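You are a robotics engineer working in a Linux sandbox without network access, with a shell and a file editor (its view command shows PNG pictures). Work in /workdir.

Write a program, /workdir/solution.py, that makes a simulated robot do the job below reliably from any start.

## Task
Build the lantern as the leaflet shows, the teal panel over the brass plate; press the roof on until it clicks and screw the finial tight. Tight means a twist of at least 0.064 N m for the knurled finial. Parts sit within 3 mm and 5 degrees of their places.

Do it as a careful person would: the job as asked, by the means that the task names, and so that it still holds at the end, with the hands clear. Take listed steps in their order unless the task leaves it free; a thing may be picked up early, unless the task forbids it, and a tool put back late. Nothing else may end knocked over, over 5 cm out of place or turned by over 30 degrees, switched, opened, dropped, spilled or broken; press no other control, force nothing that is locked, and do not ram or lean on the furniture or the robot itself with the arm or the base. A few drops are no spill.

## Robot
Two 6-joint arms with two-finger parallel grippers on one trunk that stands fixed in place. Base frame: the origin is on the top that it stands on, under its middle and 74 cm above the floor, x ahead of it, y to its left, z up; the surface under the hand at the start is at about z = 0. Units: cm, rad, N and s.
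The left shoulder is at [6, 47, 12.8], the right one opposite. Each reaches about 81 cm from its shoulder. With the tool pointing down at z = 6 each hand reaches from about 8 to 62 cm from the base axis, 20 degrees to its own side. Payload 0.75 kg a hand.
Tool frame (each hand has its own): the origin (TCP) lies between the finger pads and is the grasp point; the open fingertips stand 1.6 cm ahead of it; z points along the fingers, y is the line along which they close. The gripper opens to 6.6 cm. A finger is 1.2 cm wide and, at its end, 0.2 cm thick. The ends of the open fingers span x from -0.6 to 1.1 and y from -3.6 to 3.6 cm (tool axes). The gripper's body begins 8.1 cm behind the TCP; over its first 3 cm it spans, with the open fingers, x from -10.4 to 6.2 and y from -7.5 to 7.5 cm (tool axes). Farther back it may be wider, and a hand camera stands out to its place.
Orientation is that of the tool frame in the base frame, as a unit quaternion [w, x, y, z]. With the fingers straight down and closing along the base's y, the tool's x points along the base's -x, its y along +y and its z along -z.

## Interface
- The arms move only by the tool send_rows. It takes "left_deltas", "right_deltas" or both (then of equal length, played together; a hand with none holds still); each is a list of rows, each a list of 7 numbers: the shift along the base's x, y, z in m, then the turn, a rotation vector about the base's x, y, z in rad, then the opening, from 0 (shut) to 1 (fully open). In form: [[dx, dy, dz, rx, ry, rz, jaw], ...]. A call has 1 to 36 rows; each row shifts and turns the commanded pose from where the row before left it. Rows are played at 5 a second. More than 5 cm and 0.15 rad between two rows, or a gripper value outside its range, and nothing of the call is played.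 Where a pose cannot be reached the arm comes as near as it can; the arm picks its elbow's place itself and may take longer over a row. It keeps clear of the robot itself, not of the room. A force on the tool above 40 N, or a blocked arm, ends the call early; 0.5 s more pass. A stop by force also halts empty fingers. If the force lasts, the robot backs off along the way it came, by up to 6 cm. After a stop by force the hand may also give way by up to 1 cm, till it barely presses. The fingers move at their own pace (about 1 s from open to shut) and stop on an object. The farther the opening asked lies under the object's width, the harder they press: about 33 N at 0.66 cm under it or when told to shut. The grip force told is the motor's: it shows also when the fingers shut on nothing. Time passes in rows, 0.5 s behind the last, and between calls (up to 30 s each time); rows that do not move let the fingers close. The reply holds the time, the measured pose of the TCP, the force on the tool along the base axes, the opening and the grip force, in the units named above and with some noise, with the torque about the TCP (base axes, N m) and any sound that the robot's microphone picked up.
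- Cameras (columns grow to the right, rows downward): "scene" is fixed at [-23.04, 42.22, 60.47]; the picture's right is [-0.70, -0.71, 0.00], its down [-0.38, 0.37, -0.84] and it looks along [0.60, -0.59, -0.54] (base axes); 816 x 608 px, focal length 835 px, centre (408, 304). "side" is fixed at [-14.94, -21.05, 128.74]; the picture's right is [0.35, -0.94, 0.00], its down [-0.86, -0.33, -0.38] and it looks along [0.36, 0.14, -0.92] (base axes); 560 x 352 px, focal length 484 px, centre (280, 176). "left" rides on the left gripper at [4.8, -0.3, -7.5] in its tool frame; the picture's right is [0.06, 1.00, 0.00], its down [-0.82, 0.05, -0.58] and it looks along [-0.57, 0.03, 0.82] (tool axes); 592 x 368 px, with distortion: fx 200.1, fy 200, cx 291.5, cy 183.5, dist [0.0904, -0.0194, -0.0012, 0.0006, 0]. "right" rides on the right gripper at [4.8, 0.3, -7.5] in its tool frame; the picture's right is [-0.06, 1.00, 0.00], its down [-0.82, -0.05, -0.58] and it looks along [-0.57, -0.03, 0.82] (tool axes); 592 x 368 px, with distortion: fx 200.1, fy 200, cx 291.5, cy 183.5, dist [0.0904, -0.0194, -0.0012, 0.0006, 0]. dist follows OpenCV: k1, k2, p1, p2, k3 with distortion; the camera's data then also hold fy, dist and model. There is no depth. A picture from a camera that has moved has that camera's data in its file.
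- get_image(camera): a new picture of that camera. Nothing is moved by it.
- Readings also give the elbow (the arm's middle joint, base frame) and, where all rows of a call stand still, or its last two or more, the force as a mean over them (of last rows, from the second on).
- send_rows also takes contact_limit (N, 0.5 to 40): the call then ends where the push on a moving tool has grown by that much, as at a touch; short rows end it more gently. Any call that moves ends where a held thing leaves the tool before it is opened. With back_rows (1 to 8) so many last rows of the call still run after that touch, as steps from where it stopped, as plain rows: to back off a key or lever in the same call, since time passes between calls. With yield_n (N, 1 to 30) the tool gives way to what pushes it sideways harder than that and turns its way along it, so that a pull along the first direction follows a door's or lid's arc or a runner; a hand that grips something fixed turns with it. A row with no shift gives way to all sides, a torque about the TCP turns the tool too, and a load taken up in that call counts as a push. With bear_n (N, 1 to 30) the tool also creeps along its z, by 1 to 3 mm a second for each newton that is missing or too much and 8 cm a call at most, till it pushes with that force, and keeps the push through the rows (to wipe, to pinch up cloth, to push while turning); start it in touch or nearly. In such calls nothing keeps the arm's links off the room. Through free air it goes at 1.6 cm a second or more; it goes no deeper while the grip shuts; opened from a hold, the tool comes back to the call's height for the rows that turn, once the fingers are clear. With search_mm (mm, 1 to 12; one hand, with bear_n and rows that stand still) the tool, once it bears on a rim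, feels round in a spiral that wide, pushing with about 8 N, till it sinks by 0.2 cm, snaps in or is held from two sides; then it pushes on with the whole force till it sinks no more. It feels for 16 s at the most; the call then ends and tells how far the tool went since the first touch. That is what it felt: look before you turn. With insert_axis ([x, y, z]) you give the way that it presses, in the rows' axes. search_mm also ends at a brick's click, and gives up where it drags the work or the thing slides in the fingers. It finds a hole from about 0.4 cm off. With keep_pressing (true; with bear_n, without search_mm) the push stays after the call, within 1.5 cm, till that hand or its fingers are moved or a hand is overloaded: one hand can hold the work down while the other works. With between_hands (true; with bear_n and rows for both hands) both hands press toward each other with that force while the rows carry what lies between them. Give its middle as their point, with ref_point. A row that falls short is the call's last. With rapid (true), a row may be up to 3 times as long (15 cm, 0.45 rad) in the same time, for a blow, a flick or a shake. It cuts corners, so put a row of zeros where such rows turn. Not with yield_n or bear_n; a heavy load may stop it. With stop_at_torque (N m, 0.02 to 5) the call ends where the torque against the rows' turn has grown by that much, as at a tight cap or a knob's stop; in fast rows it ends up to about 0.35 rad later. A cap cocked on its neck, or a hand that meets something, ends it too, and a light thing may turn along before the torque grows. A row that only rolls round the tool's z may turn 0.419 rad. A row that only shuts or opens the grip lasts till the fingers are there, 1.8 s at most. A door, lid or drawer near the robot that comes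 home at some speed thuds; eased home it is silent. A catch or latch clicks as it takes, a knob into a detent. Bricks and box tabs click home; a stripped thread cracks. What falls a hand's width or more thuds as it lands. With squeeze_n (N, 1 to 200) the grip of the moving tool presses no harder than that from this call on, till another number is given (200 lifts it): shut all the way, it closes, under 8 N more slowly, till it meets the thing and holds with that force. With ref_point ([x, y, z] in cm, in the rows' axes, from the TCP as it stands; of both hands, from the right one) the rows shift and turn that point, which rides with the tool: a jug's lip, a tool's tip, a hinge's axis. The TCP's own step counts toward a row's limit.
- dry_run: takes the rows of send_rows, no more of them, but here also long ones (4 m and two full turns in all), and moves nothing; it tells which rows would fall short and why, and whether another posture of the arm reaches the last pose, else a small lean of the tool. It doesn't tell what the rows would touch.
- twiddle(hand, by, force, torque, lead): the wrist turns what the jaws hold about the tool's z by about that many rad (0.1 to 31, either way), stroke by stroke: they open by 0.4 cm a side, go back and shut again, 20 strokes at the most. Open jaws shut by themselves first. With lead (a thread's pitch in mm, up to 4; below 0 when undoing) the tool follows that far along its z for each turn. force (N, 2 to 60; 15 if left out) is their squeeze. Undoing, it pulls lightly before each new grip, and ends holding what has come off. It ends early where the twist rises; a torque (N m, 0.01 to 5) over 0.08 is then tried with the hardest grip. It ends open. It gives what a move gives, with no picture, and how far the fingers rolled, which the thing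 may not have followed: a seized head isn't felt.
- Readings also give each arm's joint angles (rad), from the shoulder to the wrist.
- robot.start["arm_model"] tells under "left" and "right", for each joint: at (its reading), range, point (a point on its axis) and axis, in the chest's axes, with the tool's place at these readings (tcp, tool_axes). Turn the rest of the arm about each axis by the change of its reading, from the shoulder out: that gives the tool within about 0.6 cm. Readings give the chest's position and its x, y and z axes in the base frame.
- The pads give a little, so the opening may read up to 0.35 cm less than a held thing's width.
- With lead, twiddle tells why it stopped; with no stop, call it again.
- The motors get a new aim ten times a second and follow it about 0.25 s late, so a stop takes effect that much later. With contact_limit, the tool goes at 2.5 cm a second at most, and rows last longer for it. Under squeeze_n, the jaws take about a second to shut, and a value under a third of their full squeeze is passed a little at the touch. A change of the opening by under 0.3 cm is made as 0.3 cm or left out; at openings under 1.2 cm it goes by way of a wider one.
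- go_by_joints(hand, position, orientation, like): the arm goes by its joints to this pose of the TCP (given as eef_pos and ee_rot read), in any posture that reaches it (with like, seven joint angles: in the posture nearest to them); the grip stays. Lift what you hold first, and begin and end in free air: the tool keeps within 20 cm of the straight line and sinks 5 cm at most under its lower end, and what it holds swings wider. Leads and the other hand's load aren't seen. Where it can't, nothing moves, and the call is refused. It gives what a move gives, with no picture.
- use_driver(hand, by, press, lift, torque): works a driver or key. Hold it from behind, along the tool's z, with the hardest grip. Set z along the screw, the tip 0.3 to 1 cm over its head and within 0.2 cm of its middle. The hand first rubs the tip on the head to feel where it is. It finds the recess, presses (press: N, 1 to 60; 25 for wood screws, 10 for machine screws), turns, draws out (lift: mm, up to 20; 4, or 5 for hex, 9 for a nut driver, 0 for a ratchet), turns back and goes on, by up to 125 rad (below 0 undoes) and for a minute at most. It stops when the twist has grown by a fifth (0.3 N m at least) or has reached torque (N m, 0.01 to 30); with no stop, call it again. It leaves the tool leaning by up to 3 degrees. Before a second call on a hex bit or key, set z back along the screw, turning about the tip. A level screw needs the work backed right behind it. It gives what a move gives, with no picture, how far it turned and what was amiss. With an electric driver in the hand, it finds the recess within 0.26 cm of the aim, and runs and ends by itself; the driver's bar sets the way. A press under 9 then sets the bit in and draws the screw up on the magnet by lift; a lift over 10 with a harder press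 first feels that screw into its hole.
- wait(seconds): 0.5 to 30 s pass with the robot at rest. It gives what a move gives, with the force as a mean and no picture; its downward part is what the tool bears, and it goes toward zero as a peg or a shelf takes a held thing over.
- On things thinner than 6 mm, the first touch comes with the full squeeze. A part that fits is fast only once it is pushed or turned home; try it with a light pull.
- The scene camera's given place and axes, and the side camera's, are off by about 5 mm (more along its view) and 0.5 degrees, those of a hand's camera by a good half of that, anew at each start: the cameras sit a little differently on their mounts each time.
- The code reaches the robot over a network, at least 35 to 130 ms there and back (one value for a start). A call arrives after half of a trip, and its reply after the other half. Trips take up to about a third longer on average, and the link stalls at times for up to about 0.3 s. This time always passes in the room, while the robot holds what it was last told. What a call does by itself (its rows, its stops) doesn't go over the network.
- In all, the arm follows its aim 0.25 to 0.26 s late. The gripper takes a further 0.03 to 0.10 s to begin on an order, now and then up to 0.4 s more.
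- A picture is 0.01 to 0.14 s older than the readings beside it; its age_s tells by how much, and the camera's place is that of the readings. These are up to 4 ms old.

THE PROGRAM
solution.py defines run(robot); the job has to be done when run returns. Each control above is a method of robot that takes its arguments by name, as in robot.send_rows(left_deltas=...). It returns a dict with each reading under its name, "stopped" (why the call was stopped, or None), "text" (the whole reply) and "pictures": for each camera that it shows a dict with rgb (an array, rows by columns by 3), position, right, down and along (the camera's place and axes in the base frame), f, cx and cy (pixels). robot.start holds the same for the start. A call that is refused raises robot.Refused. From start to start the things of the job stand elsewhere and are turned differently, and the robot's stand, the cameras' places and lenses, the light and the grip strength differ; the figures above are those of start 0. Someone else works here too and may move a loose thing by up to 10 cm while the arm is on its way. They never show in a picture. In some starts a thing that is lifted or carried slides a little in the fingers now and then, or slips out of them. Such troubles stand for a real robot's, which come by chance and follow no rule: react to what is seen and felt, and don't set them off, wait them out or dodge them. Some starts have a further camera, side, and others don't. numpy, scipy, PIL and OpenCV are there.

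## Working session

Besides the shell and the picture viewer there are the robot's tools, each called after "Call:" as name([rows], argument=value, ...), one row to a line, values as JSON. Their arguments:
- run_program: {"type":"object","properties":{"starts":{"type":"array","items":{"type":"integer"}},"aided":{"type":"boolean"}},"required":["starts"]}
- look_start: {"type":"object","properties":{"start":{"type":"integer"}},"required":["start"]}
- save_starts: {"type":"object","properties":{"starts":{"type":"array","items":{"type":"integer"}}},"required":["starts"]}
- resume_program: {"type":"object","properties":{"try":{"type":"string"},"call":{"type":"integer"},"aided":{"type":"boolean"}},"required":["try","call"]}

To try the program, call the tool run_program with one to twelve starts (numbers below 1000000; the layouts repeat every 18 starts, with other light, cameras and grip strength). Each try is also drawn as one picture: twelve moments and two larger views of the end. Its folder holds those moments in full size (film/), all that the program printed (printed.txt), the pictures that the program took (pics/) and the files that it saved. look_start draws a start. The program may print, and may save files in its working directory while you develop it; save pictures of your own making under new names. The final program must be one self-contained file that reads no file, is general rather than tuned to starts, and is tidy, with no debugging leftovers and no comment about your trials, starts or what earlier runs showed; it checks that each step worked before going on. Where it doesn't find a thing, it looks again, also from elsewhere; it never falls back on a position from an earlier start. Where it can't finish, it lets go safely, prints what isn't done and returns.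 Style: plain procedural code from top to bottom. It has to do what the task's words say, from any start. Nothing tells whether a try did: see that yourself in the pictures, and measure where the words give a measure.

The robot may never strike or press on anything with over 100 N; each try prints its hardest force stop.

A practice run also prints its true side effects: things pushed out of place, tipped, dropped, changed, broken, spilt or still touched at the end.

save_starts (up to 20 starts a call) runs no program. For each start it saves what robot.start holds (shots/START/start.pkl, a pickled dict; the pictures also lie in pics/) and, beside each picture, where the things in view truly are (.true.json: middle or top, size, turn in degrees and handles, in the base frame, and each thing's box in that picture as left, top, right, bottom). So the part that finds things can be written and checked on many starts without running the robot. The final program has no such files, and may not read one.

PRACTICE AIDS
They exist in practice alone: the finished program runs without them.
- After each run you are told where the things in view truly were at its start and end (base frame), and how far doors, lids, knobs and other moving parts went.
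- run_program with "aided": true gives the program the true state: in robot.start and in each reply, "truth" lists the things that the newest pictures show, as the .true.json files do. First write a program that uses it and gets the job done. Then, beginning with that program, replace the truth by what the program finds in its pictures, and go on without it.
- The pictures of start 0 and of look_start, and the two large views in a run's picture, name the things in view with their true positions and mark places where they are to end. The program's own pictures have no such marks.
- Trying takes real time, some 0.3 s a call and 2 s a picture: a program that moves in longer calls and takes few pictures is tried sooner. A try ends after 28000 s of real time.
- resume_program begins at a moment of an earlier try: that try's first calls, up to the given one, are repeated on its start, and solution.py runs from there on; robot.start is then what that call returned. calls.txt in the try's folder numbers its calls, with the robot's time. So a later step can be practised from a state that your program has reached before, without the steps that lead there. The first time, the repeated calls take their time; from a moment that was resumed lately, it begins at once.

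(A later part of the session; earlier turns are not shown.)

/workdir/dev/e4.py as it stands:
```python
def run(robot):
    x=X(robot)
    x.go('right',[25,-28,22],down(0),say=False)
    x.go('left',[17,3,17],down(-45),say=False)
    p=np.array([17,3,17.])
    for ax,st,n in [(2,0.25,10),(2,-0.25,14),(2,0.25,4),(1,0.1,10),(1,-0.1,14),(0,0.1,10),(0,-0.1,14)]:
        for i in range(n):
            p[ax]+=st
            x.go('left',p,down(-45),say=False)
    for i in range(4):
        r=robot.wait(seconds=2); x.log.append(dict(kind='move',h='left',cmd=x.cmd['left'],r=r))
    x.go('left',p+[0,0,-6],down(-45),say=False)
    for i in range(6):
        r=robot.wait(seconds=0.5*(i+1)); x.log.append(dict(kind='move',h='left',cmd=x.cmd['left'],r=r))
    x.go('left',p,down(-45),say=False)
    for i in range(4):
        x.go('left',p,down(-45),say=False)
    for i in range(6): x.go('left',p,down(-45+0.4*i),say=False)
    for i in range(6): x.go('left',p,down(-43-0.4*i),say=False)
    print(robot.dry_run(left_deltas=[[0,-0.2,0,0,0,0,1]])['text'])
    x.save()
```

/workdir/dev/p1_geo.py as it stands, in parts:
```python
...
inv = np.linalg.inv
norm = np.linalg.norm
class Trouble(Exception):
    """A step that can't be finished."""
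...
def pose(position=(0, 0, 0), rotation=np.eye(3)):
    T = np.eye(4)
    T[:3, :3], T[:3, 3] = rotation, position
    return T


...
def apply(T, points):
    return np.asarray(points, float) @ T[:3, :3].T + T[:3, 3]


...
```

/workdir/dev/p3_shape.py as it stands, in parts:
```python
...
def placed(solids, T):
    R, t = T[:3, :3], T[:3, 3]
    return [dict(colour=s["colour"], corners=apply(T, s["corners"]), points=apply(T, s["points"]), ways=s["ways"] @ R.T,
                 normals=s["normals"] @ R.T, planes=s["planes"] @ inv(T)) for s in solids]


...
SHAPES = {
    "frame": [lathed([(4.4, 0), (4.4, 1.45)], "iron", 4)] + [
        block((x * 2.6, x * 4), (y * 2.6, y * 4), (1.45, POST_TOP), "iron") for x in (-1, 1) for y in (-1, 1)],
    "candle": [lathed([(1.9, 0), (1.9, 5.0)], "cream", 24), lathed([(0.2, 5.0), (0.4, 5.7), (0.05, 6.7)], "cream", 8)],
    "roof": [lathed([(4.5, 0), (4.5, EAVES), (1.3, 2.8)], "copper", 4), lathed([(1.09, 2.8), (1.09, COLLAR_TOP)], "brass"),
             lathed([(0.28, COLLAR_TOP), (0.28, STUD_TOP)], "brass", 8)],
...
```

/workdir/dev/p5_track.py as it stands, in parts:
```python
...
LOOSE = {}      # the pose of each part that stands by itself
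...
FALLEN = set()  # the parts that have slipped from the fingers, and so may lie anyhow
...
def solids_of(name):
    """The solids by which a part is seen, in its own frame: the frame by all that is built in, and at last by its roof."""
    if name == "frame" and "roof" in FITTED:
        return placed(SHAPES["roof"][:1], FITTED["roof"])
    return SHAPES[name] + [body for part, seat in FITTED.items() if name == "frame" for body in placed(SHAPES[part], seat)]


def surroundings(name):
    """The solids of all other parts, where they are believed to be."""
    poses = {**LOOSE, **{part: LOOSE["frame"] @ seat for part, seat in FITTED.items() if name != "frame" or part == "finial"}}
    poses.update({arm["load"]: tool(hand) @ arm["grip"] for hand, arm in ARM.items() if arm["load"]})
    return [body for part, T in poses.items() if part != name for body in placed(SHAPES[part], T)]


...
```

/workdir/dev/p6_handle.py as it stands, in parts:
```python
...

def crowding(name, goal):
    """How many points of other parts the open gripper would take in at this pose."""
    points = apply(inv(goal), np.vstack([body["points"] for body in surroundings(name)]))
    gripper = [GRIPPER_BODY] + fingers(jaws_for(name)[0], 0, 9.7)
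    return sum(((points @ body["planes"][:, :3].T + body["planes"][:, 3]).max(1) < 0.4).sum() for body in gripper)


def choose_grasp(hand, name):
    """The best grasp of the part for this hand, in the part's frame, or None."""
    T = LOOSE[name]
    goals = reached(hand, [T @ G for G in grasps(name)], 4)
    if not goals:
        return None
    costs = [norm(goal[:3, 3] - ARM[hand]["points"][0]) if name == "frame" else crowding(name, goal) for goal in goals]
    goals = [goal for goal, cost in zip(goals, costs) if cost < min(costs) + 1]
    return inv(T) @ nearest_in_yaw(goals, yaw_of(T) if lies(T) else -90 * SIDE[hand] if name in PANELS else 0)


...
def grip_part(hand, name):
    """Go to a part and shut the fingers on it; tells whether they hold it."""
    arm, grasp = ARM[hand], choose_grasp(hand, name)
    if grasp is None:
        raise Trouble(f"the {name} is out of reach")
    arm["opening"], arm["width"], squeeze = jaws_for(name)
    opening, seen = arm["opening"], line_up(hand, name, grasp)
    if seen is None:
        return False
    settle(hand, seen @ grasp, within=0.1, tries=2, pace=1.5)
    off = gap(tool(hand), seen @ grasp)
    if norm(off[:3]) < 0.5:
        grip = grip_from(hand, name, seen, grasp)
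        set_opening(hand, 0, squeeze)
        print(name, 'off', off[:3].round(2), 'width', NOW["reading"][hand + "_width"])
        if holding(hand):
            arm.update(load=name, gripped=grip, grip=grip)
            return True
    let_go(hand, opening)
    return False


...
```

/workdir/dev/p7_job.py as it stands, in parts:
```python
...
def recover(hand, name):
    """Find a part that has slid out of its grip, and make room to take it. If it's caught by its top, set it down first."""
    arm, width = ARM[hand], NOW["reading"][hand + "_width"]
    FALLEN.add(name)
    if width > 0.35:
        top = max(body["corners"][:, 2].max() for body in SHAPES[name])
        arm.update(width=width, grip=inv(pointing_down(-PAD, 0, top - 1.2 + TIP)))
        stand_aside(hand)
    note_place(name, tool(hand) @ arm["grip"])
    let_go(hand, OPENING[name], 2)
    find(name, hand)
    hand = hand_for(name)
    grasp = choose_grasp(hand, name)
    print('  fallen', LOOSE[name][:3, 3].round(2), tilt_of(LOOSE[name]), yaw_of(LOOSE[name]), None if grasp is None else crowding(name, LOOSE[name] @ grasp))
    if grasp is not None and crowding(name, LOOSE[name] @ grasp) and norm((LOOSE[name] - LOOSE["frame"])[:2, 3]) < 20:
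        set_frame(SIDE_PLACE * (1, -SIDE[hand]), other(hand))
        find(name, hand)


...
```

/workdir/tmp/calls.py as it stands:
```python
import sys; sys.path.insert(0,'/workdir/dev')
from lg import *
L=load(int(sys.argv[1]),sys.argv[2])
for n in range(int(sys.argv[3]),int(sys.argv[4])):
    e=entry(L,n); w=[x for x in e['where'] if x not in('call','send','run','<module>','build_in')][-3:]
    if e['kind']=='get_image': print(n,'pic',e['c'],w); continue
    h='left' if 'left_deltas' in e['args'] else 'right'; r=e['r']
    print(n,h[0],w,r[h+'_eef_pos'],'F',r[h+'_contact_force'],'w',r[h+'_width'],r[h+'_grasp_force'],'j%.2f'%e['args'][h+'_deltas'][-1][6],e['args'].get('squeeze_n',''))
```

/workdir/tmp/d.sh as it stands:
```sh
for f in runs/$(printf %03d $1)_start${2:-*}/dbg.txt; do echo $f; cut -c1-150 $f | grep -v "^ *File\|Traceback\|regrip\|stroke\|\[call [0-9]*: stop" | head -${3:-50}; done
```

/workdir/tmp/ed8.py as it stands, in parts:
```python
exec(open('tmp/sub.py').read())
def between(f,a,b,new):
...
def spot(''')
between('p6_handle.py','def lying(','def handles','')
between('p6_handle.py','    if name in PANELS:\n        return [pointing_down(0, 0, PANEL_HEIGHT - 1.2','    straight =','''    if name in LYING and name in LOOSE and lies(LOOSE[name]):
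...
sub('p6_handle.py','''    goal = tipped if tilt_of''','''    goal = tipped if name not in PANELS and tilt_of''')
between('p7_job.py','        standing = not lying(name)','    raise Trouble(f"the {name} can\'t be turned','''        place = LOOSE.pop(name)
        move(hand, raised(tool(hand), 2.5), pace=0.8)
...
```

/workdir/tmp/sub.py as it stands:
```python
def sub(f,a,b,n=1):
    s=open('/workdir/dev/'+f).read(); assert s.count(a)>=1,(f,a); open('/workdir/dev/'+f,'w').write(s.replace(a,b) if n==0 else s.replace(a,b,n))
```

```bash
cd /workdir && cat dev/p3_shape.py dev/p4_see.py
```

```text
# ---------------------------------------------------------------- the parts' shapes (cm), as convex solids

def solid(corners, colour):
    """A convex solid: its planes, and points along its edges with their stretches of edge and the two faces' normals."""
    corners = np.array(corners, float)
    hull, points, ways, normals = ConvexHull(corners), [], [], []
    for i, (triangle, neighbours) in enumerate(zip(hull.simplices, hull.neighbors)):
        for k, j in enumerate(neighbours):
            if j > i and hull.equations[i, :3] @ hull.equations[j, :3] < 0.9999:
                a, b = corners[np.delete(triangle, k)]
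                count = max(1, round(norm(b - a) / 0.2))
                points += [a + (b - a) * (n + 0.5) / count for n in range(count)]
                ways += [(b - a) / count] * count
                normals += [hull.equations[[i, j], :3]] * count
    return dict(colour=colour, corners=corners, planes=np.unique(hull.equations.round(5), axis=0),
                points=np.array(points), ways=np.array(ways), normals=np.array(normals))


def block(xs, ys, zs, colour):
    return solid([(x, y, z) for x in xs for y in ys for z in zs], colour)


def lathed(profile, colour, sides=20):
    """A solid with the given (radius, height) pairs round the z axis; the radii are those of its flats."""
    angles = (np.arange(sides) + 0.5) * 2 * np.pi / sides
    stretch = 2 ** 0.5 if sides == 4 else 1.005
    return solid([(r * stretch * np.cos(a), r * stretch * np.sin(a), z) for r, z in profile for a in angles], colour)


def placed(solids, T):
    R, t = T[:3, :3], T[:3, 3]
    return [dict(colour=s["colour"], corners=apply(T, s["corners"]), points=apply(T, s["points"]), ways=s["ways"] @ R.T,
                 normals=s["normals"] @ R.T, planes=s["planes"] @ inv(T)) for s in solids]


def distance_to(body, origin, rays):
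    """How far along each ray it enters the solid; inf where it misses."""
    slope = rays @ body["planes"][:, :3].T
    t = -(body["planes"] @ np.r_[origin, 1]) / np.where(abs(slope) < 1e-9, 1e-9, slope)
    enters, leaves = np.where(slope < 0, t, -np.inf).max(-1), np.where(slope >= 0, t, np.inf).min(-1)
    return np.where((enters < leaves) & (leaves > 0), enters, np.inf)


def fingers(width, first, last):
    """The fingers in the tool's frame, between two distances from their tips."""
    y = width / 2
    return [solid([(x, side * (y + out), TIP - d) for d in (first, last) for x, out in (
        (-0.15 - 0.36 * d, 0.1 * d), (0.83 + 0.1 * d, 0.1 * d), (0.83 + 0.205 * d, 0.2 + 0.415 * d), (-0.15, 0.2 + 0.415 * d))],
        "black") for side in (-1, 1)]


TIP = 1.6               # the fingertips' lead on the TCP
PAD = 0.35              # the pads' middle along the tool's x
MAT = 0.6               # the height of the trays' mats
FLOOR, POST_TOP, GROOVE = 1.6, 9.6, 3.45
PANEL_WIDTH, PANEL_HEIGHT = 5.9, 7.9
EAVES, COLLAR_TOP, STUD_TOP = 0.82, 4.25, 5.2
PANELS = ("teal", "pink", "brown", "gold")      # the leaflet's order, anticlockwise from the brass plate

SHAPES = {
    "frame": [lathed([(4.4, 0), (4.4, 1.45)], "iron", 4)] + [
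        block((x * 2.6, x * 4), (y * 2.6, y * 4), (1.45, POST_TOP), "iron") for x in (-1, 1) for y in (-1, 1)],
    "candle": [lathed([(1.9, 0), (1.9, 5.0)], "cream", 24), lathed([(0.2, 5.0), (0.4, 5.7), (0.05, 6.7)], "cream", 8)],
    "roof": [lathed([(4.5, 0), (4.5, EAVES), (1.3, 2.8)], "copper", 4), lathed([(1.09, 2.8), (1.09, COLLAR_TOP)], "brass"),
             lathed([(0.28, COLLAR_TOP), (0.28, STUD_TOP)], "brass", 8)],
    "finial": [lathed([(1.09, 0), (1.09, 1.25), (0.3, 1.6)], "brass"),
               lathed([(0.3, 1.6), (0.65, 1.9), (0.65, 2.42), (0.1, 3.0)], "brass", 12)],
    **{name: [block((-PANEL_WIDTH / 2, PANEL_WIDTH / 2), (-0.15, 0.15), (0, PANEL_HEIGHT), name)] for name in PANELS}}
SYMMETRY = {"frame": 90, "roof": 90, **dict.fromkeys(PANELS, 180)}
LYING = {"candle": 90, "finial": 109, **dict.fromkeys(PANELS, 90)}      # the tilt at which a part rests on its side
RACK = [block((-3.7, 3.7), (-0.85, 0.85), (0, 1.3), "wood")]
GRIPPER_BODY = block((-10.4, 6.2), (-7.5, 7.5), (-20, -8.1), "black")


def resting(name, tilt):
    """The pose of a part that is tilted toward +x, with its middle over the origin and its lowest point at z = 0."""
    T = turn(y=tilt) @ turn(z=90)
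    corners = apply(T, np.vstack([body["corners"] for body in SHAPES[name]]))
    return shift(-corners[:, 0].mean(), 0, -corners[:, 2].min()) @ T


# ---------------------------------------------------------------- pictures

# Each colour's tone (log of red / green, of blue / green and of green), and its spread in saturation, hue and brightness.
COLOURS = {
    "black": ((0.01, -0.01, 3.4), (0.1, 0.1, 0.5)),
    "iron": ((-0.06, 0.04, 4.0), (0.06, 0.04, 0.45)),
    "cream": ((0.03, -0.1, 5.1), (0.045, 0.032, 0.5)),
    "copper": ((0.34, -0.33, 4.5), (0.07, 0.035, 0.45)),
    "brass": ((0.19, -0.54, 4.45), (0.15, 0.04, 0.6)),
    "teal": ((-0.46, 0.03, 4.6), (0.15, 0.05, 0.5)),
    "pink": ((0.29, 0.045, 4.6), (0.07, 0.045, 0.5)),
    "gold": ((0.175, -0.44, 4.55), (0.105, 0.025, 0.5)),
    "brown": ((0.22, -0.165, 4.2), (0.07, 0.029, 0.5))}


def project(picture, points):
    """Where points of the base frame show in the picture."""
    lens, seen = picture["lens"], apply(inv(picture["pose"]), points)
    x, y = np.moveaxis(seen[..., :2] / np.maximum(seen[..., 2:], 0.3), -1, 0)
    k1, k2, p1, p2, k3 = lens.get("dist", np.zeros(5))
    r = np.minimum(x * x + y * y, 3.0)
    gain = 1 + r * (k1 + r * (k2 + r * k3)) + 2 * (p1 * y + p2 * x)
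    return np.stack([lens["f"] * (x * gain + p2 * r) + lens["cx"], lens.get("fy", lens["f"]) * (y * gain + p1 * r) + lens["cy"]], -1)


def sample(image, pixels):
    flat = pixels.reshape(-1, 2).astype(np.float32)
    rows = np.resize(flat, (len(flat) // 1000 + 1, 1000, 2))
    values = cv2.remap(image, rows, None, cv2.INTER_LINEAR)
    return values.reshape(-1, *image.shape[2:])[:len(flat)].reshape(*pixels.shape[:-1], *image.shape[2:])


def develop(shot, T, covering=()):
    """A picture ready for use: taken from the pose T, with the pixels marked that the covering solids leave clear."""
    rgb = shot["rgb"].astype(np.float32)
    logs = np.log(cv2.GaussianBlur(rgb, (0, 0), 0.8) + 4)
    picture = dict(lens=shot, pose=T, light=255 * (rgb / 255) ** GAMMA @ CONTRASTS, likeness={}, tones=logs[..., [0, 2, 1]] - logs[..., [1]] * np.float32([1, 1, 0]))
    clear = np.zeros(rgb.shape[:2], np.uint8)
    clear[3:-3, 3:-3] = 1
    for body in covering:
        cv2.fillConvexPoly(clear, cv2.convexHull(project(picture, body["points"]).round().astype(np.int32)), 0)
    picture["clear"] = cv2.erode(clear, np.ones((5, 5))).astype(np.float32)
    if covering:
        picture["tones"][..., :2] -= 0.8 * np.median(picture["tones"][-70:-10, np.r_[10:100, -100:-10], :2], axis=(0, 1))
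    picture["tones"][..., :2] *= np.exp(0.35 * (picture["tones"][..., 2:] - 4.5))
    return picture


GAMMA = 1.3
CONTRASTS = np.float32([[0.5, 2.2, 0], [1.0, -2.2, -2.2], [0.2, 0, 2.2]])


def likeness(picture, colour):
    """For each pixel, from 0 to 1, how well it goes with the colour."""
    if colour not in picture["likeness"]:
        tone, spreads = np.float32(COLOURS[colour])
        a, b = unit(tone[:2])
        off = (picture["tones"] - tone) @ np.float32([[a, -b, 0], [b, a, 0], [0, 0, 1]]) / spreads
        off[..., 1] /= 1 + 2 * np.clip((picture["lens"]["rgb"].max(-1) - 225.0) / 25, 0, 1)      # glare spoils the hue
        picture["likeness"][colour] = 1 / (1 + (np.square(off).sum(-1) / 5) ** 3)
    return picture["likeness"][colour]


def outline(picture, solids, others):
    """Points of the solids' outlines that the picture should show, with their outward normals, colours and
    lengths in pixels, and the share of the whole outline that they make up."""
    eye, rims = picture["pose"][:3, 3], []
    for body in solids:
        facing = np.einsum("nkj,nj->nk", body["normals"], eye - body["points"])
        rim = facing[:, 0] * facing[:, 1] < 0
        rims.append((body["points"][rim], body["ways"][rim], body["normals"][rim].sum(1), np.full(rim.sum(), body["colour"])))
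    points, ways, outward, colours = (np.concatenate(column) for column in zip(*rims))
    normals = unit(np.cross(ways, points - eye))
    normals *= np.sign((normals * outward).sum(1))[:, None]
    pixel = norm(points - eye, axis=1) / picture["lens"]["f"]
    lengths = norm(np.cross(ways, unit(points - eye)), axis=1) / pixel
    rays = np.stack([points + normals * pixel[:, None] * out - eye for out in (-1.5, 0.3, 2.5)])

    def unhidden(bodies):
        depths = [(distance_to(body, eye, rays), (colours == body["colour"]) | ("iron" in colours)) for body in bodies]
        return ~np.any([np.where(alike, np.isfinite(depth[1:]).any(0), (depth < 1).any(0)) for depth, alike in depths], axis=0)

    own = unhidden(solids)
    shown = own & unhidden(others) & (sample(picture["clear"], project(picture, points)) > 0.99)
    return points[shown], normals[shown], colours[shown], lengths[shown], shown.sum() / max(1, own.sum())


def edge_marks(picture, pixels, ways, colours, offsets):
    """Along each line across the outline: how much each place looks like the edge of a thing of that colour."""
    lines = pixels[:, None] + offsets[:, None] * ways[:, None]
    light = sample(picture["light"], lines)
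    slope = norm(gaussian_filter1d(light, 3, axis=1, order=1), axis=-1) * 4
    like = np.zeros(slope.shape)
    for colour in set(colours):
        like[colours == colour] = sample(likeness(picture, colour), lines[colours == colour])
    peaks = (slope >= np.roll(slope, 1, 1)) & (slope > np.roll(slope, -1, 1))
    dark = np.clip((4.3 - sample(picture["tones"], lines)[..., 2]) / 0.3, 0, 1)     # dark edges lose their own colour
    like = np.maximum(like, dark * (colours == "iron")[:, None])
    inside = np.maximum(np.roll(like, 5, 1), np.roll(like, 9, 1))
    outside = np.minimum(np.roll(like, -6, 1), np.roll(like, -10, 1))
    marks = peaks * slope ** 2 / (slope ** 2 + np.clip(light[..., 0] / 16, 4, 8) ** 2) * (0.04 + inside * (1 - 0.85 * outside))
    return marks * (sample(picture["clear"], lines) > 0.5) * (abs(offsets) < offsets[-1] - 2.5)


def fit(picture, solids, guess, doubt, others=(), reach=8.0):
    """Fit the solids' outline to the picture. doubt is the covariance of guess, in its own axes.

    Gives the pose, how much of the outline is shown, its length in pixels, the share of that which lies on edges,
    and what it tells (an inverse covariance).
    """
    T, prior = guess, block_diag(inv(doubt), 1 / 0.5 ** 2)     # the seventh unknown: by how many pixels the edges bloom
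    for width in [reach / 2 ** (n / 2) for n in range(12) if reach / 2 ** (n / 2) > 1.2] + [1.0, 0.8]:
        points, normals, colours, lengths, shown = outline(picture, placed(solids, T), others)
        if len(points) < 10:
            return dict(pose=guess, share=0.0, shown=0.0, told=np.zeros((6, 6)))
        pixels = project(picture, points)
        ways = (project(picture, points + normals / 100) - pixels) * 100
        offsets = np.arange(-round(10 * width) - 14, round(10 * width) + 15) / 4
        marks = edge_marks(picture, pixels, unit(ways), colours, offsets)
        local = normals @ T[:3, :3]
        jacobian = np.c_[local, np.cross(apply(inv(T), points), local)] * norm(ways, axis=1, keepdims=True)
        jacobian = np.c_[jacobian, np.ones(len(points))]
        change, so_far = np.zeros(7), np.r_[gap(guess, T), 0]
        for _ in range(3):
            pull = marks * np.exp(-0.5 * np.square((offsets - (jacobian @ change)[:, None]) / width))
            trust = pull.sum(1) / (pull.sum(1) + 0.15)
            target = pull @ offsets / (pull.sum(1) + 1e-9)
            weighted = jacobian.T * trust * np.minimum(lengths / 2, 1) / (1.2 * width) ** 2
            told = weighted @ jacobian
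            change = np.linalg.solve(told + prior, weighted @ target - prior @ so_far)
        T = T @ step(change)
    told = told[:6, :6] - np.outer(told[6, :6], told[6, :6]) / (told + prior)[6, 6]
    return dict(pose=T, share=(trust > 0.55) @ lengths / lengths.sum(), shown=shown, length=lengths.sum(), told=told, dev=(points, normals, jacobian, target - jacobian @ change, trust * np.minimum(lengths / 2, 1), ways, trust))


def spread(x, y, z, tilt, yaw):
    """A pose's covariance from its spreads in cm and degrees."""
    return np.diag(np.r_[x, y, z, np.radians([tilt, tilt, yaw])] ** 2)


def camera_pose(shot):
    return pose(shot["position"], Rotation.from_matrix(np.array([shot["right"], shot["down"], shot["along"]]).T).as_matrix())


def calibrate_camera(hand, shot):
    """Find how the hand's camera sits on its mount, from where it sees the fingertips."""
    start = NOW["robot"].start
    w, x, y, z = start[hand + "_ee_rot"]
    given = inv(pose(start[hand + "_eef_pos"], Rotation.from_quat([x, y, z, w]).as_matrix())) @ camera_pose(start["pictures"][hand])
    width = NOW["reading"][hand + "_width"]
    tips, rest = placed(fingers(width, 0, 2), inv(given)), placed(fingers(width, 1.9, 5), inv(given))
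    found = fit(develop(shot, np.eye(4)), tips, np.eye(4), spread(0.2, 0.2, 0.4, 0.2, 0.2), rest, reach=6)
    ARM[hand]["mount"] = given @ inv(found["pose"])


def hand_picture(hand, shot):
    T = tool(hand)
    return develop(shot, T @ ARM[hand]["mount"], placed(fingers(NOW["reading"][hand + "_width"], 0, 9), T))


def search(picture, name, rest, count=5):
    """Poses of the part, shifted and turned about the vertical from rest, at which the picture has its colour
    inside the outline and not around it; the best first."""
    solids = [s for s in placed(SHAPES[name], rest) if s["colour"] == SHAPES[name][0]["colour"]]
    points = np.vstack([s["points"] for s in solids])
    outward = unit(np.vstack([s["normals"].sum(1) for s in solids]) * np.ptp(points, axis=0))
    lowest, inset = (3.1, 0.85) if name in PANELS and not lies(rest) else (-1, 0.3)     # a panel's foot is hidden by its rack
    some = np.random.default_rng(0).permutation(np.flatnonzero(points[:, 2] > lowest))[:80]
    probes = np.stack([points[some] - inset * outward[some], points[some] + (inset + 0.4) * outward[some]])
    like = cv2.GaussianBlur(likeness(picture, solids[0]["colour"]) * picture["clear"], (0, 0), 1)
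    places = np.array([(x, y, 0) for x in np.arange(4, 50, 0.5) for y in np.arange(-52, 52, 0.5)])
    places = places[norm(places[:, :2] - picture["pose"][:2, 3], axis=1) < 26]
    places = places[sample(like, project(picture, places[:, None] + probes[0, :12])).mean(1) > 0.15]
    scored = []
    for yaw in range(0, 360, 15) if lies(rest) else range(0, SYMMETRY.get(name, 1), 10):
        pixels = project(picture, places[:, None, None] + apply(turn(z=yaw), probes))
        clear = sample(picture["clear"], pixels).sum(2)
        means = sample(like, pixels).sum(2) / np.maximum(clear, 55)
        scored += [(score, *place, yaw) for score, place in zip(means[:, 0] - means[:, 1], places) if score > 0.12]
    poses = []
    for _, *place, yaw in sorted(scored, reverse=True)[:2000]:
        if len(poses) < count and all(norm(T[:3, 3] - place) > 1.4 for T in poses):
            poses.append(upright(*place, yaw))
    return [T @ rest for T in poses]
```

```bash
cd /workdir && cat dev/p5_track.py; cat dev/logger.py; cat tmp/e4.py tmp/drop.py dev/resume.py
```

```text
# ---------------------------------------------------------------- keeping track of the arms' errors and of the parts

LOOSE = {}      # the pose of each part that stands by itself
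FITTED = {}     # the pose on the frame of each part that is built in
FALLEN = set()  # the parts that have slipped from the fingers, and so may lie anyhow
SLOT = {"left": slice(0, 8), "right": slice(8, 16), **{name: slice(16 + 6 * n, 22 + 6 * n) for n, name in enumerate(SHAPES)}}
DOUBT = np.zeros((16 + 6 * len(SHAPES),) * 2)   # covariance of the joints' offsets, the cameras' tilts and the loose poses
PINCH = shift(PAD, 0, 1.0)                      # where the pads hold a part, in the tool's frame
SWINGS = np.array([(0, 0, slid, 0, swung, 0) for slid in np.arange(-0.2, 1.6, 0.1) for swung in np.arange(-0.5, 0.5, 0.01)])
SHIFTS = np.array([(along, 0, slid, 0, 0, 0) for slid in np.arange(-0.4, 0.5, 0.1) for along in np.arange(-2, 2, 0.04)])


def start_tracking():
    LOOSE.clear()
    FITTED.clear()
    FALLEN.clear()
    DOUBT[:] = 0
    for hand in ARM:
        calibrate_camera(hand, NOW["robot"].start["pictures"][hand])
        reach = forward(hand, joints(hand))[1][:3]
        offsets = inv(np.eye(6) / np.radians(3) ** 2 + reach.T @ reach / 0.6 ** 2)     # degrees at the joints, mm at the tool
        DOUBT[SLOT[hand], SLOT[hand]] = block_diag(offsets, np.eye(2) * np.radians(0.35) ** 2)


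def level_spread(T, across, up, tilt, yaw):
    """The covariance of the pose T in its own axes, from its spreads along and about the base's."""
    R = block_diag(T[:3, :3], T[:3, :3])
    return R.T @ spread(across, across, up, tilt, yaw) @ R


def fresh_doubt(name, T):
    """How sure the pose of a part is that has just been spotted; the panels lean in their racks."""
    if name in FALLEN:
        return level_spread(T, 1.5, 0.35, 3, 15) if name in ("candle", "finial") else level_spread(T, 1.5, 0.7, 10, 10)
    doubt = spread(1.5, 1.5, 0.04, 0.15, 10)
    if name in PANELS:
        doubt[3, 3] = np.radians(2.5) ** 2
    return doubt


def note_place(name, T):
    LOOSE[name] = T
    DOUBT[SLOT[name]] = DOUBT[:, SLOT[name]] = 0
    DOUBT[SLOT[name], SLOT[name]] = fresh_doubt(name, T)


def solids_of(name):
    """The solids by which a part is seen, in its own frame: the frame by all that is built in, and at last by its roof."""
    if name == "frame" and "roof" in FITTED:
        return placed(SHAPES["roof"][:1], FITTED["roof"])
    return SHAPES[name] + [body for part, seat in FITTED.items() if name == "frame" for body in placed(SHAPES[part], seat)]


def surroundings(name):
    """The solids of all other parts, where they are believed to be."""
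    poses = {**LOOSE, **{part: LOOSE["frame"] @ seat for part, seat in FITTED.items() if name != "frame" or part == "finial"}}
    poses.update({arm["load"]: tool(hand) @ arm["grip"] for hand, arm in ARM.items() if arm["load"]})
    return [body for part, T in poses.items() if part != name for body in placed(SHAPES[part], T)]


def sensitivity(hand, name, T):
    """How the part's pose as the hand's camera sees it depends on the tracked errors, and the noise of that view."""
    at, jacobian = forward(hand, joints(hand))
    turns = np.c_[jacobian[3:], at[:3, :2]]
    shifts = np.c_[jacobian[:3], np.cross(TIP * at[:3, 2], at[:3, :2].T).T] + np.cross(turns.T, T[:3, 3] - at[:3, 3]).T
    H = np.zeros((6, len(DOUBT)))
    H[:, SLOT[name]] = np.eye(6)
    H[:, SLOT[hand]] = -np.vstack([T[:3, :3].T @ shifts, T[:3, :3].T @ turns])
    by_joint = H[:, SLOT[hand]][:, :6] * np.radians(0.04)
    floor = spread(0.02, 0.02, 0.03, 0.12, 0.1) if name == "frame" else spread(0.06, 0.06, 0.15, 0.6, 0.5)
    return H, by_joint @ by_joint.T + floor


def measure(hand, picture, name, guess, own_doubt):
    """Fit a loose part in the hand's picture, from a guess with this much doubt beyond the arm's."""
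    H, noise = sensitivity(hand, name, guess)
    doubt = H[:, SLOT[hand]] @ DOUBT[SLOT[hand], SLOT[hand]] @ H[:, SLOT[hand]].T + noise + own_doubt
    others = surroundings(name) + (placed(RACK, guess) if name in PANELS and not lies(guess) else [])
    reach = np.sqrt(doubt[0, 0] + doubt[1, 1]) * picture["lens"]["f"] / norm(guess[:3, 3] - picture["pose"][:3, 3])
    found = fit(picture, solids_of(name), guess, doubt, others, np.clip(reach, 4, 12 if name in ("frame", "roof") else 6))
    return dict(found, doubt=doubt)


def learn(hand, picture, name, found):
    """Update the arm's errors and the part's pose from a fit. Gives the pose as the hand now sees it."""
    arm, slot, told = ARM[hand], SLOT[name], found["told"]
    H, noise = sensitivity(hand, name, LOOSE[name])
    moved = gap(LOOSE[name], found["pose"])
    evidence = (told + inv(found["doubt"])) @ moved
    DOUBT[SLOT[hand], SLOT[hand]] += np.diag(np.radians([0.02] * 6 + [0] * 2) ** 2)
    expected = H @ DOUBT @ H.T + noise
    if evidence @ (moved - np.linalg.solve(told + inv(expected), evidence)) > 12:
        DOUBT[slot, slot] += level_spread(LOOSE[name], 1, 0, 0, 5)
        expected = H @ DOUBT @ H.T + noise
    gain, left = DOUBT @ H.T @ inv(expected), inv(told + inv(expected))
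    change = gain @ left @ evidence
    DOUBT[:] -= gain @ (expected - left) @ gain.T
    for side in ARM:
        ARM[side]["offset"] = ARM[side]["offset"] + change[SLOT[side]][:6]
        tilt = step(np.r_[0, 0, 0, change[SLOT[side]][6:], 0])
        ARM[side]["mount"] = shift(z=TIP) @ tilt @ shift(z=-TIP) @ ARM[side]["mount"]
    for part in LOOSE:
        LOOSE[part] = LOOSE[part] @ step(change[SLOT[part]])
    in_camera = inv(picture["pose"]) @ found["pose"]
    picture["pose"] = tool(hand) @ arm["mount"]
    return picture["pose"] @ in_camera


def take_picture(hand):
    return hand_picture(hand, NOW["robot"].get_image(camera=hand)["pictures"][hand])


def follow(hand, picture, name, turned=1.5):
    """The part's pose if the picture shows it about where it was last seen, else None."""
    if name not in LOOSE:
        return None
    T = LOOSE[name]
    found = measure(hand, picture, name, T, DOUBT[SLOT[name], SLOT[name]] + level_spread(T, 0.25, 0, 0, turned))
    enough = 0.72 if name in ("frame", "roof") else 0.55
    return learn(hand, picture, name, found) if found["share"] > enough and found["shown"] > 0.25 else None


def guesses_of(picture, name):
    """Where the part may be, going by the picture's colours."""
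    if name == "frame":
        part, seat = ("roof", FITTED["roof"]) if "roof" in FITTED else (name, np.eye(4))
        guesses = [T @ inv(seat) for T in search(picture, part, shift(z=seat[2, 3]))]
        before = yaw_of(LOOSE.get(name, seat))      # it has four like sides: keep them as they were
        return [T @ turn(z=90 * round((before - yaw_of(T)) / 90)) for T in guesses]
    rests = [shift(z=MAT)]
    if name in FALLEN and name in LYING:
        rests = [raised(resting(name, tilt), MAT / 2) for tilt in (0, LYING[name])]
    if name in FALLEN and name in ("candle", "roof"):       # it may have fallen on the frame
        rests.append(shift(z=FLOOR if name == "candle" else POST_TOP))
    return [T for rest in rests for T in search(picture, name, rest)]


def upside_down(picture, name, T):
    """Whether the panel's window is arched at what T takes for its foot; there the window's corners have the panel's colour."""
    corners = [[(x, 0, z + dz) for x in (-1.65, -1.45, 1.45, 1.65) for dz in (-0.1, 0.1)] for z in (1.35, PANEL_HEIGHT - 1.35)]
    foot, top = sample(likeness(picture, name), project(picture, apply(T, corners))).mean(1)
    return foot > top


def spot(hand, picture, name):
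    """The part's pose if the picture shows it anywhere, else None."""
    fits = [(measure(hand, picture, name, T, fresh_doubt(name, T)), T) for T in guesses_of(picture, name)]
    enough = 0.65 if name in ("finial", "candle") else 0.75
    fits = [(found, T) for found, T in fits if found["share"] > enough and found["shown"] > 0.55]
    if name in PANELS:      # edge-on, a panel looks like any strip of its colour
        fits = [(found, T) for found, T in fits if abs((inv(found["pose"]) @ picture["pose"])[1, 3]) > 2.5]
    if not fits:
        return None
    found, guess = max(fits, key=lambda pair: pair[0]["share"] + 0.3 * np.log(pair[0]["length"]))
    if name in PANELS and lies(guess) and upside_down(picture, name, found["pose"]):
        over = shift(z=PANEL_HEIGHT) @ turn(y=180)
        guess = guess @ over
        found = measure(hand, picture, name, guess, fresh_doubt(name, guess))
    turned = np.degrees(world_gap(guess, found["pose"])[5])
    note_place(name, upright(*found["pose"][:2, 3], guess[2, 3], turned) @ pose(rotation=guess[:3, :3]))
    return learn(hand, picture, name, found)


def see(hand, picture, name):
    seen = follow(hand, picture, name)
    return spot(hand, picture, name) if seen is None else seen


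def see_seat(hand, picture, name, frame):
    """How far off its seat the picture shows a part that is built in, or None where it doesn't show it."""
    seat = frame @ FITTED[name]
    found = fit(picture, SHAPES[name], seat, spread(0.05, 0.05, 0.3, 0.3, 0.5), surroundings(name), 5)
    NOW["share"] = found["share"], found["shown"]
    return gap(seat, found["pose"])[:3] if found["share"] > 0.45 else None


def slip_of(hand):
    """How far the held part is known to have slid and swung in the fingers since it was gripped."""
    return gap(PINCH, ARM[hand]["grip"] @ inv(ARM[hand]["gripped"]) @ PINCH)


def panel_slip(hand, picture, slips):
    """Of these slips in the fingers, the one at which both ends of the held panel, seen edge-on, lie on edges of the picture."""
    arm = ARM[hand]
    name, held = arm["load"], inv(PINCH) @ arm["gripped"]
    corners = apply(held, [(x * PANEL_WIDTH / 2, 0, z) for x in (-1, 1) for z in (0, PANEL_HEIGHT)])
    moved = corners @ Rotation.from_rotvec(slips[:, 3:]).as_matrix().transpose(0, 2, 1) + slips[:, None, :3]
    pixels, offsets = project(picture, apply(tool(hand) @ PINCH, moved)), np.arange(-24, 25) / 4
    scores = -abs(slips - slip_of(hand)) @ [0.15, 0, 0.25, 0, 1.5, 0]
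    for down, colours in ((-1, [name]), (1, [name, "iron"])):       # the far end is often in deep shade
        ends = pixels[np.arange(len(slips)), (down * pixels[..., 1]).argmax(1)]
        ways = np.tile([0.0, down], (len(ends), 1))
        marks = np.max([edge_marks(picture, ends, ways, np.full(len(ends), colour), offsets) for colour in colours], axis=0)
        scores += (marks * np.exp(-0.5 * np.square(offsets / 1.5))).max(1)
    return step(slips[scores.argmax()])


def see_load(hand, picture):
    """Measure how the held part sits in the fingers, where it may have slid or swung; tells whether it is seen there."""
    arm = ARM[hand]
    name, pinch, held = arm["load"], tool(hand) @ PINCH, inv(PINCH) @ arm["gripped"]
    if name in PANELS:
        starts, spreads = [panel_slip(hand, picture, SWINGS)], [0.03, 0.02, 0.06, 0.4, 0.4, 0.02]
    else:
        starts, spreads = [shift(z=slid) for slid in (0, 0.45, 0.9, -0.45)], [0.04, 0.02, 0.2, 0.02, 2, 3 if name == "roof" else 0.02]
    doubt = np.diag(np.r_[spreads[:3], np.radians(spreads[3:])] ** 2)
    fits = [fit(picture, placed(SHAPES[name], held), pinch @ start, doubt, surroundings(name), 3) for start in starts]
    found = max(fits, key=lambda f: f["share"] - 0.06 * norm(gap(pinch, f["pose"])[:3] - slip_of(hand)[:3]))
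    if found["share"] > 0.45:
        arm["grip"] = inv(tool(hand)) @ found["pose"] @ held
    NOW["share"] = found["share"]
    return found["share"] > 0.45




# ---- practice logger (not part of the final program)
import pickle as _pk, time as _tm, traceback as _tb, copy as _cp
LOG = []
def note(**k):
    LOG.append(dict(kind='note', **k))
def _state():
    return _cp.deepcopy(dict(ARM=ARM, LOOSE=LOOSE, FITTED=FITTED, FALLEN=FALLEN, DOUBT=DOUBT))
class _Logged:
    def __init__(s, r):
        s._r = r; s.start = r.start; s.Refused = r.Refused; s.n = 0
        LOG.append(dict(kind='start', r=r.start))
    def __getattr__(s, name):
        def call(**k):
            st = _state()
            r = getattr(s._r, name)(**k); s.n += 1
            rr = dict(r)
            if name == 'get_image':
                rr['pictures'] = {c: {**p, 'rgb': cv2.imencode('.png', p['rgb'])[1]} for c, p in r['pictures'].items()}
            LOG.append(dict(kind=name, args=k, r=rr, n=s.n, state=st, where=[f.name for f in _tb.extract_stack()[:-1]][-6:]))
            if r.get('stopped'): print('   [call %d %s stopped: %s]' % (s.n, name, r['stopped']))
            for l in r['text'].split('\n'):
                if name != 'get_image' and not l.startswith(('left', 'right', 't:', 'chest')): print('   [call %d: %s]' % (s.n, l))
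            return r
        return call
_print = print
def print(*a):
    with open('dbg.txt', 'a') as f: _print('%3d' % sum('n' in e for e in LOG), *a, file=f)
_run = run
def run(robot):
    t0 = _tm.time()
    np.set_printoptions(precision=2, suppress=True, linewidth=200)
    try:
        _run(_Logged(robot))
    except Exception as e:
        _tb.print_exc(file=open('dbg.txt', 'a')); _print(repr(e))
    finally:
        _print('real %.0f s, cpu %.0f s' % (_tm.time() - t0, _tm.process_time()))
        _pk.dump(LOG, open('log.pkl', 'wb'))
_KEY = dict(frame='lantern frame', candle='battery candle', roof='lantern roof', finial='knurled finial', **{n: n + ' lantern panel' for n in PANELS})
def tr(name):
    """true pose of a part relative to the frame, in the axes of the believed frame's nearest symmetric variant"""
    e = next((e for e in LOG[::-1] if e.get('kind') == 'get_image'), None)
    T = {n: t for t in (e['r'].get('truth', []) if e else []) for n, k in _KEY.items() if t['name'] == k}
    if name not in T or 'frame' not in T: return ''
    f, t = T['frame'], T[name]
    p = apply(inv(upright(*f['centre'][:2], 0, f['yaw'])), t['centre'])
    return 'T(%.2f %.2f) z%s y%d t%d F%s %d t%d' % (p[0], p[1], t['foot_top_z'][0], wrap(t['yaw'] - f['yaw'], 90), t['tilt'], f['centre'][:2], f['yaw'], f['tilt'])
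def drop(hand, x, y, z, yaw, lean):
    name=ARM[hand]['load']; LOOSE.pop(name,None)
    travel(hand, upright(x,y,z,yaw)@turn(y=lean)@pointing_down(0,0,0))
    ARM[hand]['load']=None; set_opening(hand,6.6); move(hand,raised(tool(hand),max(0.1,16-z))); move(hand,pointing_down(x,y,18,yaw)); set_opening(hand,0); ARM[hand]['load']=name
def exp(robot):
    NOW['heard']=''
    drop('left',23,17,17,-90,0)
    hand=build_in('teal',fit_panel,turn(z=SIDEYAW))
    clear_hands()
SIDEYAW=0
def drop(hand, x, y, z, yaw, lean):
    name=ARM[hand]['load']; LOOSE.pop(name,None)
    travel(hand, upright(x,y,z,yaw)@turn(y=lean)@pointing_down(0,0,0))
    ARM[hand]['load']=None; set_opening(hand,6.6); move(hand,raised(tool(hand),max(0.1,16-z))); move(hand,pointing_down(x,y,18,yaw)); set_opening(hand,0); ARM[hand]['load']=name
# usage: resume.py run start call experiment.py : builds solution.py that goes on after that call; experiment defines exp(robot)
import sys,base64,os; sys.path.insert(0,'/workdir/dev')
from lg import *
L=load(int(sys.argv[1]),sys.argv[2]); n=int(sys.argv[3])
st=entry(L,n+1)['state']
last=[e['r'] for e in L if e.get('n',0)<=n and 'r' in e and 't' in e['r']][-1]
last={k:v for k,v in last.items() if k not in('pictures','truth')}
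blob=base64.b64encode(pickle.dumps((st,last))).decode()
open('/workdir/tmp/res_part.py','w').write(open(sys.argv[4]).read()+'''
def run(robot):
    import pickle,base64
    st,last=pickle.loads(base64.b64decode(%r))
    for k in ('ARM','LOOSE','FITTED'): globals()[k].update(st[k])
    FALLEN.update(st.get('FALLEN',()))
    for a in ARM.values(): a.setdefault('width',WIDTH.get(a['load']))
    DOUBT[:]=st['DOUBT']; NOW.update(st.get('NOW',{})); NOW.update(robot=robot,reading=robot.start if 't' in robot.start else last)
    exp(robot)
'''%blob)
os.system('sh /workdir/dev/build.sh tmp/res_part.py')
```

```bash
cd /workdir && python tmp/calls.py 45 49 28 46; sh tmp/d.sh 045 49 30
```

```text
28 l ['look_around', 'travel', 'move'] [22.57, 21.12, 24.09] F [-0.8, 1.3, -4.3] w 6.59 0.0 j1.00 
29 pic left ['<genexpr>', 'look_around', 'take_picture']
30 l ['spot_from_above', 'travel', 'move'] [23.38, 17.23, 19.4] F [1.8, -1.9, 1.3] w 6.59 0.1 j1.00 
31 pic left ['look_around', 'spot_from_above', 'take_picture']
32 l ['line_up', 'travel', 'move'] [26.55, 17.36, 7.38] F [3.2, -3.4, 1.6] w 6.59 0.2 j1.00 
33 pic left ['grip_part', 'line_up', 'take_picture']
34 l ['grip_part', 'line_up', 'move'] [26.48, 17.29, 6.13] F [1.3, -0.7, -0.5] w 6.59 0.1 j1.00 
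35 pic left ['grip_part', 'line_up', 'take_picture']
36 l ['grip_part', 'settle', 'move'] [26.99, 16.92, 3.41] F [0.2, -0.5, 19.6] w 6.59 0.0 j1.00 
37 l ['grip_part', 'settle', 'move'] [27.15, 16.9, 3.48] F [-0.9, 1.6, 5.3] w 6.59 0.1 j1.00 
38 l ['grip_part', 'let_go', 'set_opening'] [27.16, 16.91, 3.49] F [-2.1, 2.8, 1.3] w 6.59 0.0 j1.00 200
39 l ['grip_part', 'let_go', 'move'] [26.97, 16.95, 7.65] F [0.3, 0.4, -0.5] w 6.59 0.0 j1.00 
40 l ['look_around', 'travel', 'move'] [22.35, 21.02, 24.52] F [-1.3, 0.1, -1.0] w 6.59 0.1 j1.00 
41 pic left ['<genexpr>', 'look_around', 'take_picture']
42 l ['spot_from_above', 'travel', 'move'] [23.28, 17.28, 19.47] F [-1.5, 2.1, -2.6] w 6.59 0.1 j1.00 
43 pic left ['look_around', 'spot_from_above', 'take_picture']
44 l ['line_up', 'travel', 'move'] [26.54, 17.21, 7.2] F [1.3, -0.7, -0.5] w 6.59 0.1 j1.00 
45 pic left ['grip_part', 'line_up', 'take_picture']
runs/037_start49/dbg.txtcut: runs/037_start49/dbg.txt: No such file or directory
```

```bash
cd /workdir && cat tmp/d.sh; cut -c1-200 runs/045_start49/dbg.txt | head -30; cat tmp/pics.py; python tmp/pics.py 45 49 1.2 33 35
```

```text
for f in runs/$(printf %03d $1)_start${2:-*}/dbg.txt; do echo $f; cut -c1-150 $f | grep -v "^ *File\|Traceback\|regrip\|stroke\|\[call [0-9]*: stop" | head -${3:-50}; done
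  2    [call 2: heard: thud]
 11   fallen [23.77 17.03  0.59] 89.507479100036 3.9605382369728668 72
 19 frame off [0.14 0.03 0.16] width 1.37
 26 frame at [ 11.45 -11.88  -0.02] 44.9
 37    [call 37 send_rows stopped: stopped in row 3 (left hand): the force on the tool passed its limit at 53 N (the readings are from after the stop); the commanded pose is now the measured one]
 37    [call 37: stops so far: 1, the hardest at 53 N]
 37    [call 37: stopped in row 3 (left hand): the force on the tool passed its limit at 53 N (the readings are from after the stop); the commanded pose is now the measured one]
 38    [call 38: stops so far: 1, the hardest at 53 N]
 39    [call 39: stops so far: 1, the hardest at 53 N]
 40    [call 40: stops so far: 1, the hardest at 53 N]
 42    [call 42: stops so far: 1, the hardest at 53 N]
 44    [call 44: stops so far: 1, the hardest at 53 N]
 46    [call 46: stops so far: 1, the hardest at 53 N]
 48    [call 48: stops so far: 1, the hardest at 53 N]
 49    [call 49 send_rows stopped: stopped in row 4 (left hand): the force on the tool passed its limit at 41 N (the readings are from after the stop); the commanded pose is now the measured one]
 49    [call 49: stops so far: 2, the hardest at 53 N]
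 49    [call 49: stopped in row 4 (left hand): the force on the tool passed its limit at 41 N (the readings are from after the stop); the commanded pose is now the measured one]
 50    [call 50: stops so far: 2, the hardest at 53 N]
 51    [call 51: stops so far: 2, the hardest at 53 N]
 52    [call 52: stops so far: 2, the hardest at 53 N]
 54    [call 54: stops so far: 2, the hardest at 53 N]
 56    [call 56: stops so far: 2, the hardest at 53 N]
 58    [call 58: stops so far: 2, the hardest at 53 N]
 59    [call 59 send_rows stopped: stopped in row 4 (left hand): the force on the tool passed its limit at 54 N (the readings are from after the stop); the commanded pose is now the measured one]
 59    [call 59: stops so far: 3, the hardest at 54 N]
 59    [call 59: stopped in row 4 (left hand): the force on the tool passed its limit at 54 N (the readings are from after the stop); the commanded pose is now the measured one]
 60    [call 60: stops so far: 3, the hardest at 54 N]
 61    [call 61: stops so far: 3, the hardest at 54 N]
 62    [call 62: stops so far: 3, the hardest at 54 N]
 64    [call 64: stops so far: 3, the hardest at 54 N]
import sys; sys.path.insert(0,'/workdir/dev')
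from lg import *
L=load(int(sys.argv[1]),sys.argv[2]); sc=float(sys.argv[3]); ims=[]
for n in map(int,sys.argv[4:]):
    e=entry(L,n); im=cv2.resize(e['p']['rgb'],None,fx=sc,fy=sc,interpolation=cv2.INTER_AREA if sc<1 else cv2.INTER_CUBIC)
    cv2.putText(im,str(n),(5,20),0,0.7,(255,255,0),2); ims.append(im)
grid(ims,2 if sc>=0.9 else 3,'/workdir/tmp/a.png')
```

View /workdir/tmp/a.png

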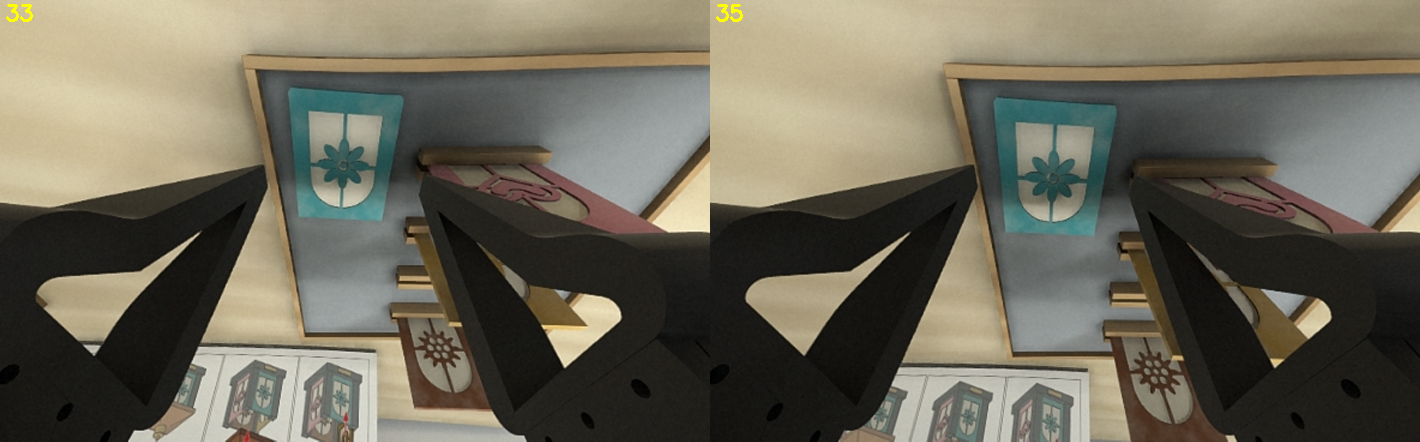

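```bash
cd /workdir && cat > tmp/x.py <<'EOF'
exec(open('tmp/sub.py').read())
sub('p6_handle.py','''def crowding(name, goal):
    """How many points of other parts the open gripper would take in at this pose."""
    points = apply(inv(goal), np.vstack([body["points"] for body in surroundings(name)]))
''','''def crowding(name, goal, bodies):
    """How many points of the solids the gripper, opened for the part, would take in at this pose."""
    points = apply(inv(goal), np.vstack([body["points"] for body in bodies]))
''')
sub('p6_handle.py','''if name == "frame" else crowding(name, goal) for goal in goals]''','''if name == "frame" else crowding(name, goal, surroundings(name))
             for goal in goals]''')
sub('p6_handle.py','''        raise Trouble(f"the {name} is out of reach")
    arm["opening"]''','''        raise Trouble(f"the {name} is out of reach")
    if name in FALLEN and crowding(name, LOOSE[name] @ grasp, surroundings(name)) > 25:
        raise Trouble(f"there is no room to grip the {name}")
    arm["opening"]''')
sub('p6_handle.py','''within=0.1, tries=2, pace=1.5)
    off''','''within=0.1, tries=2, pace=0.8 if name in FALLEN else 1.5)
    off''')
sub('p7_job.py','''None if grasp is None else crowding(name, LOOSE[name] @ grasp))
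    if grasp is not None and crowding(name, LOOSE[name] @ grasp) and norm((LOOSE[name] - LOOSE["frame"])[:2, 3]) < 20:''','''None if grasp is None else crowding(name, LOOSE[name] @ grasp, surroundings(name)))
    if grasp is not None and crowding(name, LOOSE[name] @ grasp, placed(SHAPES["frame"] + solids_of("frame"), LOOSE["frame"])):''')
EOF
python tmp/x.py; sed -i "s/drop('left',23,17,17,-90,0)/drop('left',14,17,17,-90,0)/" tmp/e4.py; python dev/resume.py 33 49 49 tmp/e4.py
```

```text
(no output)
```

Call:
resume_program(try="033_start49", call=49)

```text
start 49: the program ran to its end; ended at 161 s after 52 calls; force stops 0; side effects: none; picture: runs/046_start49/film.png
truly, at the start (base frame, cm): lantern frame middle [27.1, 4.7, 4.8], turned 167.0 degrees; teal lantern panel middle [36.6, 26.3, 4.5], turned -82.0 degrees; pink lantern panel middle [26.4, 24.9, 4.5], turned -82.0 degrees; brown lantern panel middle [41.2, 27.0, 4.5], turned -82.0 degrees; gold lantern panel middle [31.3, 25.6, 4.5], turned -82.0 degrees; battery candle middle [27.9, -14.6, 3.9], turned -87.0 degrees; lantern roof middle [38.2, -21.1, 3.2], turned -87.0 degrees; knurled finial middle [27.8, -23.6, 2.1], turned -87.0 degrees; lantern tray middle [33.7, -20.3, 0.6], turned -87.0 degrees; panel tray middle [33.9, 26.0, 0.9], turned -82.0 degrees; fretwork lantern leaflet middle [60.9, 3.5, 13.3], turned -88.0 degrees; pink t-shirt middle [31.5, 60.7, 2.2], its own corners (two of the hem, then the upper outer ends) [[33.8, 55.6, 0.3], [30.9, 61.1, 0.2], [37.7, 63.9, 0.1], [20.0, 56.3, 0.2]], the middle of its top edge [28.0, 65.2, 0.2], 22% lying open
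truly, at the end (base frame, cm): lantern frame middle [17.1, -0.5, 4.8], turned 133.0 degrees; teal lantern panel middle [19.4, -3.1, 5.6], turned 44.0 degrees; pink lantern panel middle [26.3, 24.9, 4.5], turned -82.0 degrees; brown lantern panel middle [41.2, 27.0, 4.5], turned -82.0 degrees; gold lantern panel middle [31.3, 25.6, 4.5], turned -82.0 degrees; battery candle middle [17.1, -0.6, 5.0], turned -37.0 degrees; lantern roof middle [38.2, -21.1, 3.2], turned -87.0 degrees; knurled finial middle [27.8, -23.6, 2.1], turned -87.0 degrees; panel tray middle [33.9, 26.0, 0.9], turned -82.0 degrees; lantern tray middle [33.7, -20.3, 0.6], turned -87.0 degrees; pink t-shirt middle [31.5, 60.7, 2.2], its own corners (two of the hem, then the upper outer ends) [[33.8, 55.6, 0.3], [30.9, 61.1, 0.2], [37.7, 63.9, 0.1], [20.0, 56.3, 0.2]], the middle of its top edge [28.0, 65.2, 0.2], 22% lying open; fretwork lantern leaflet middle [60.9, 3.5, 13.3], turned -88.0 degrees
real 53 s, cpu 8 s
```

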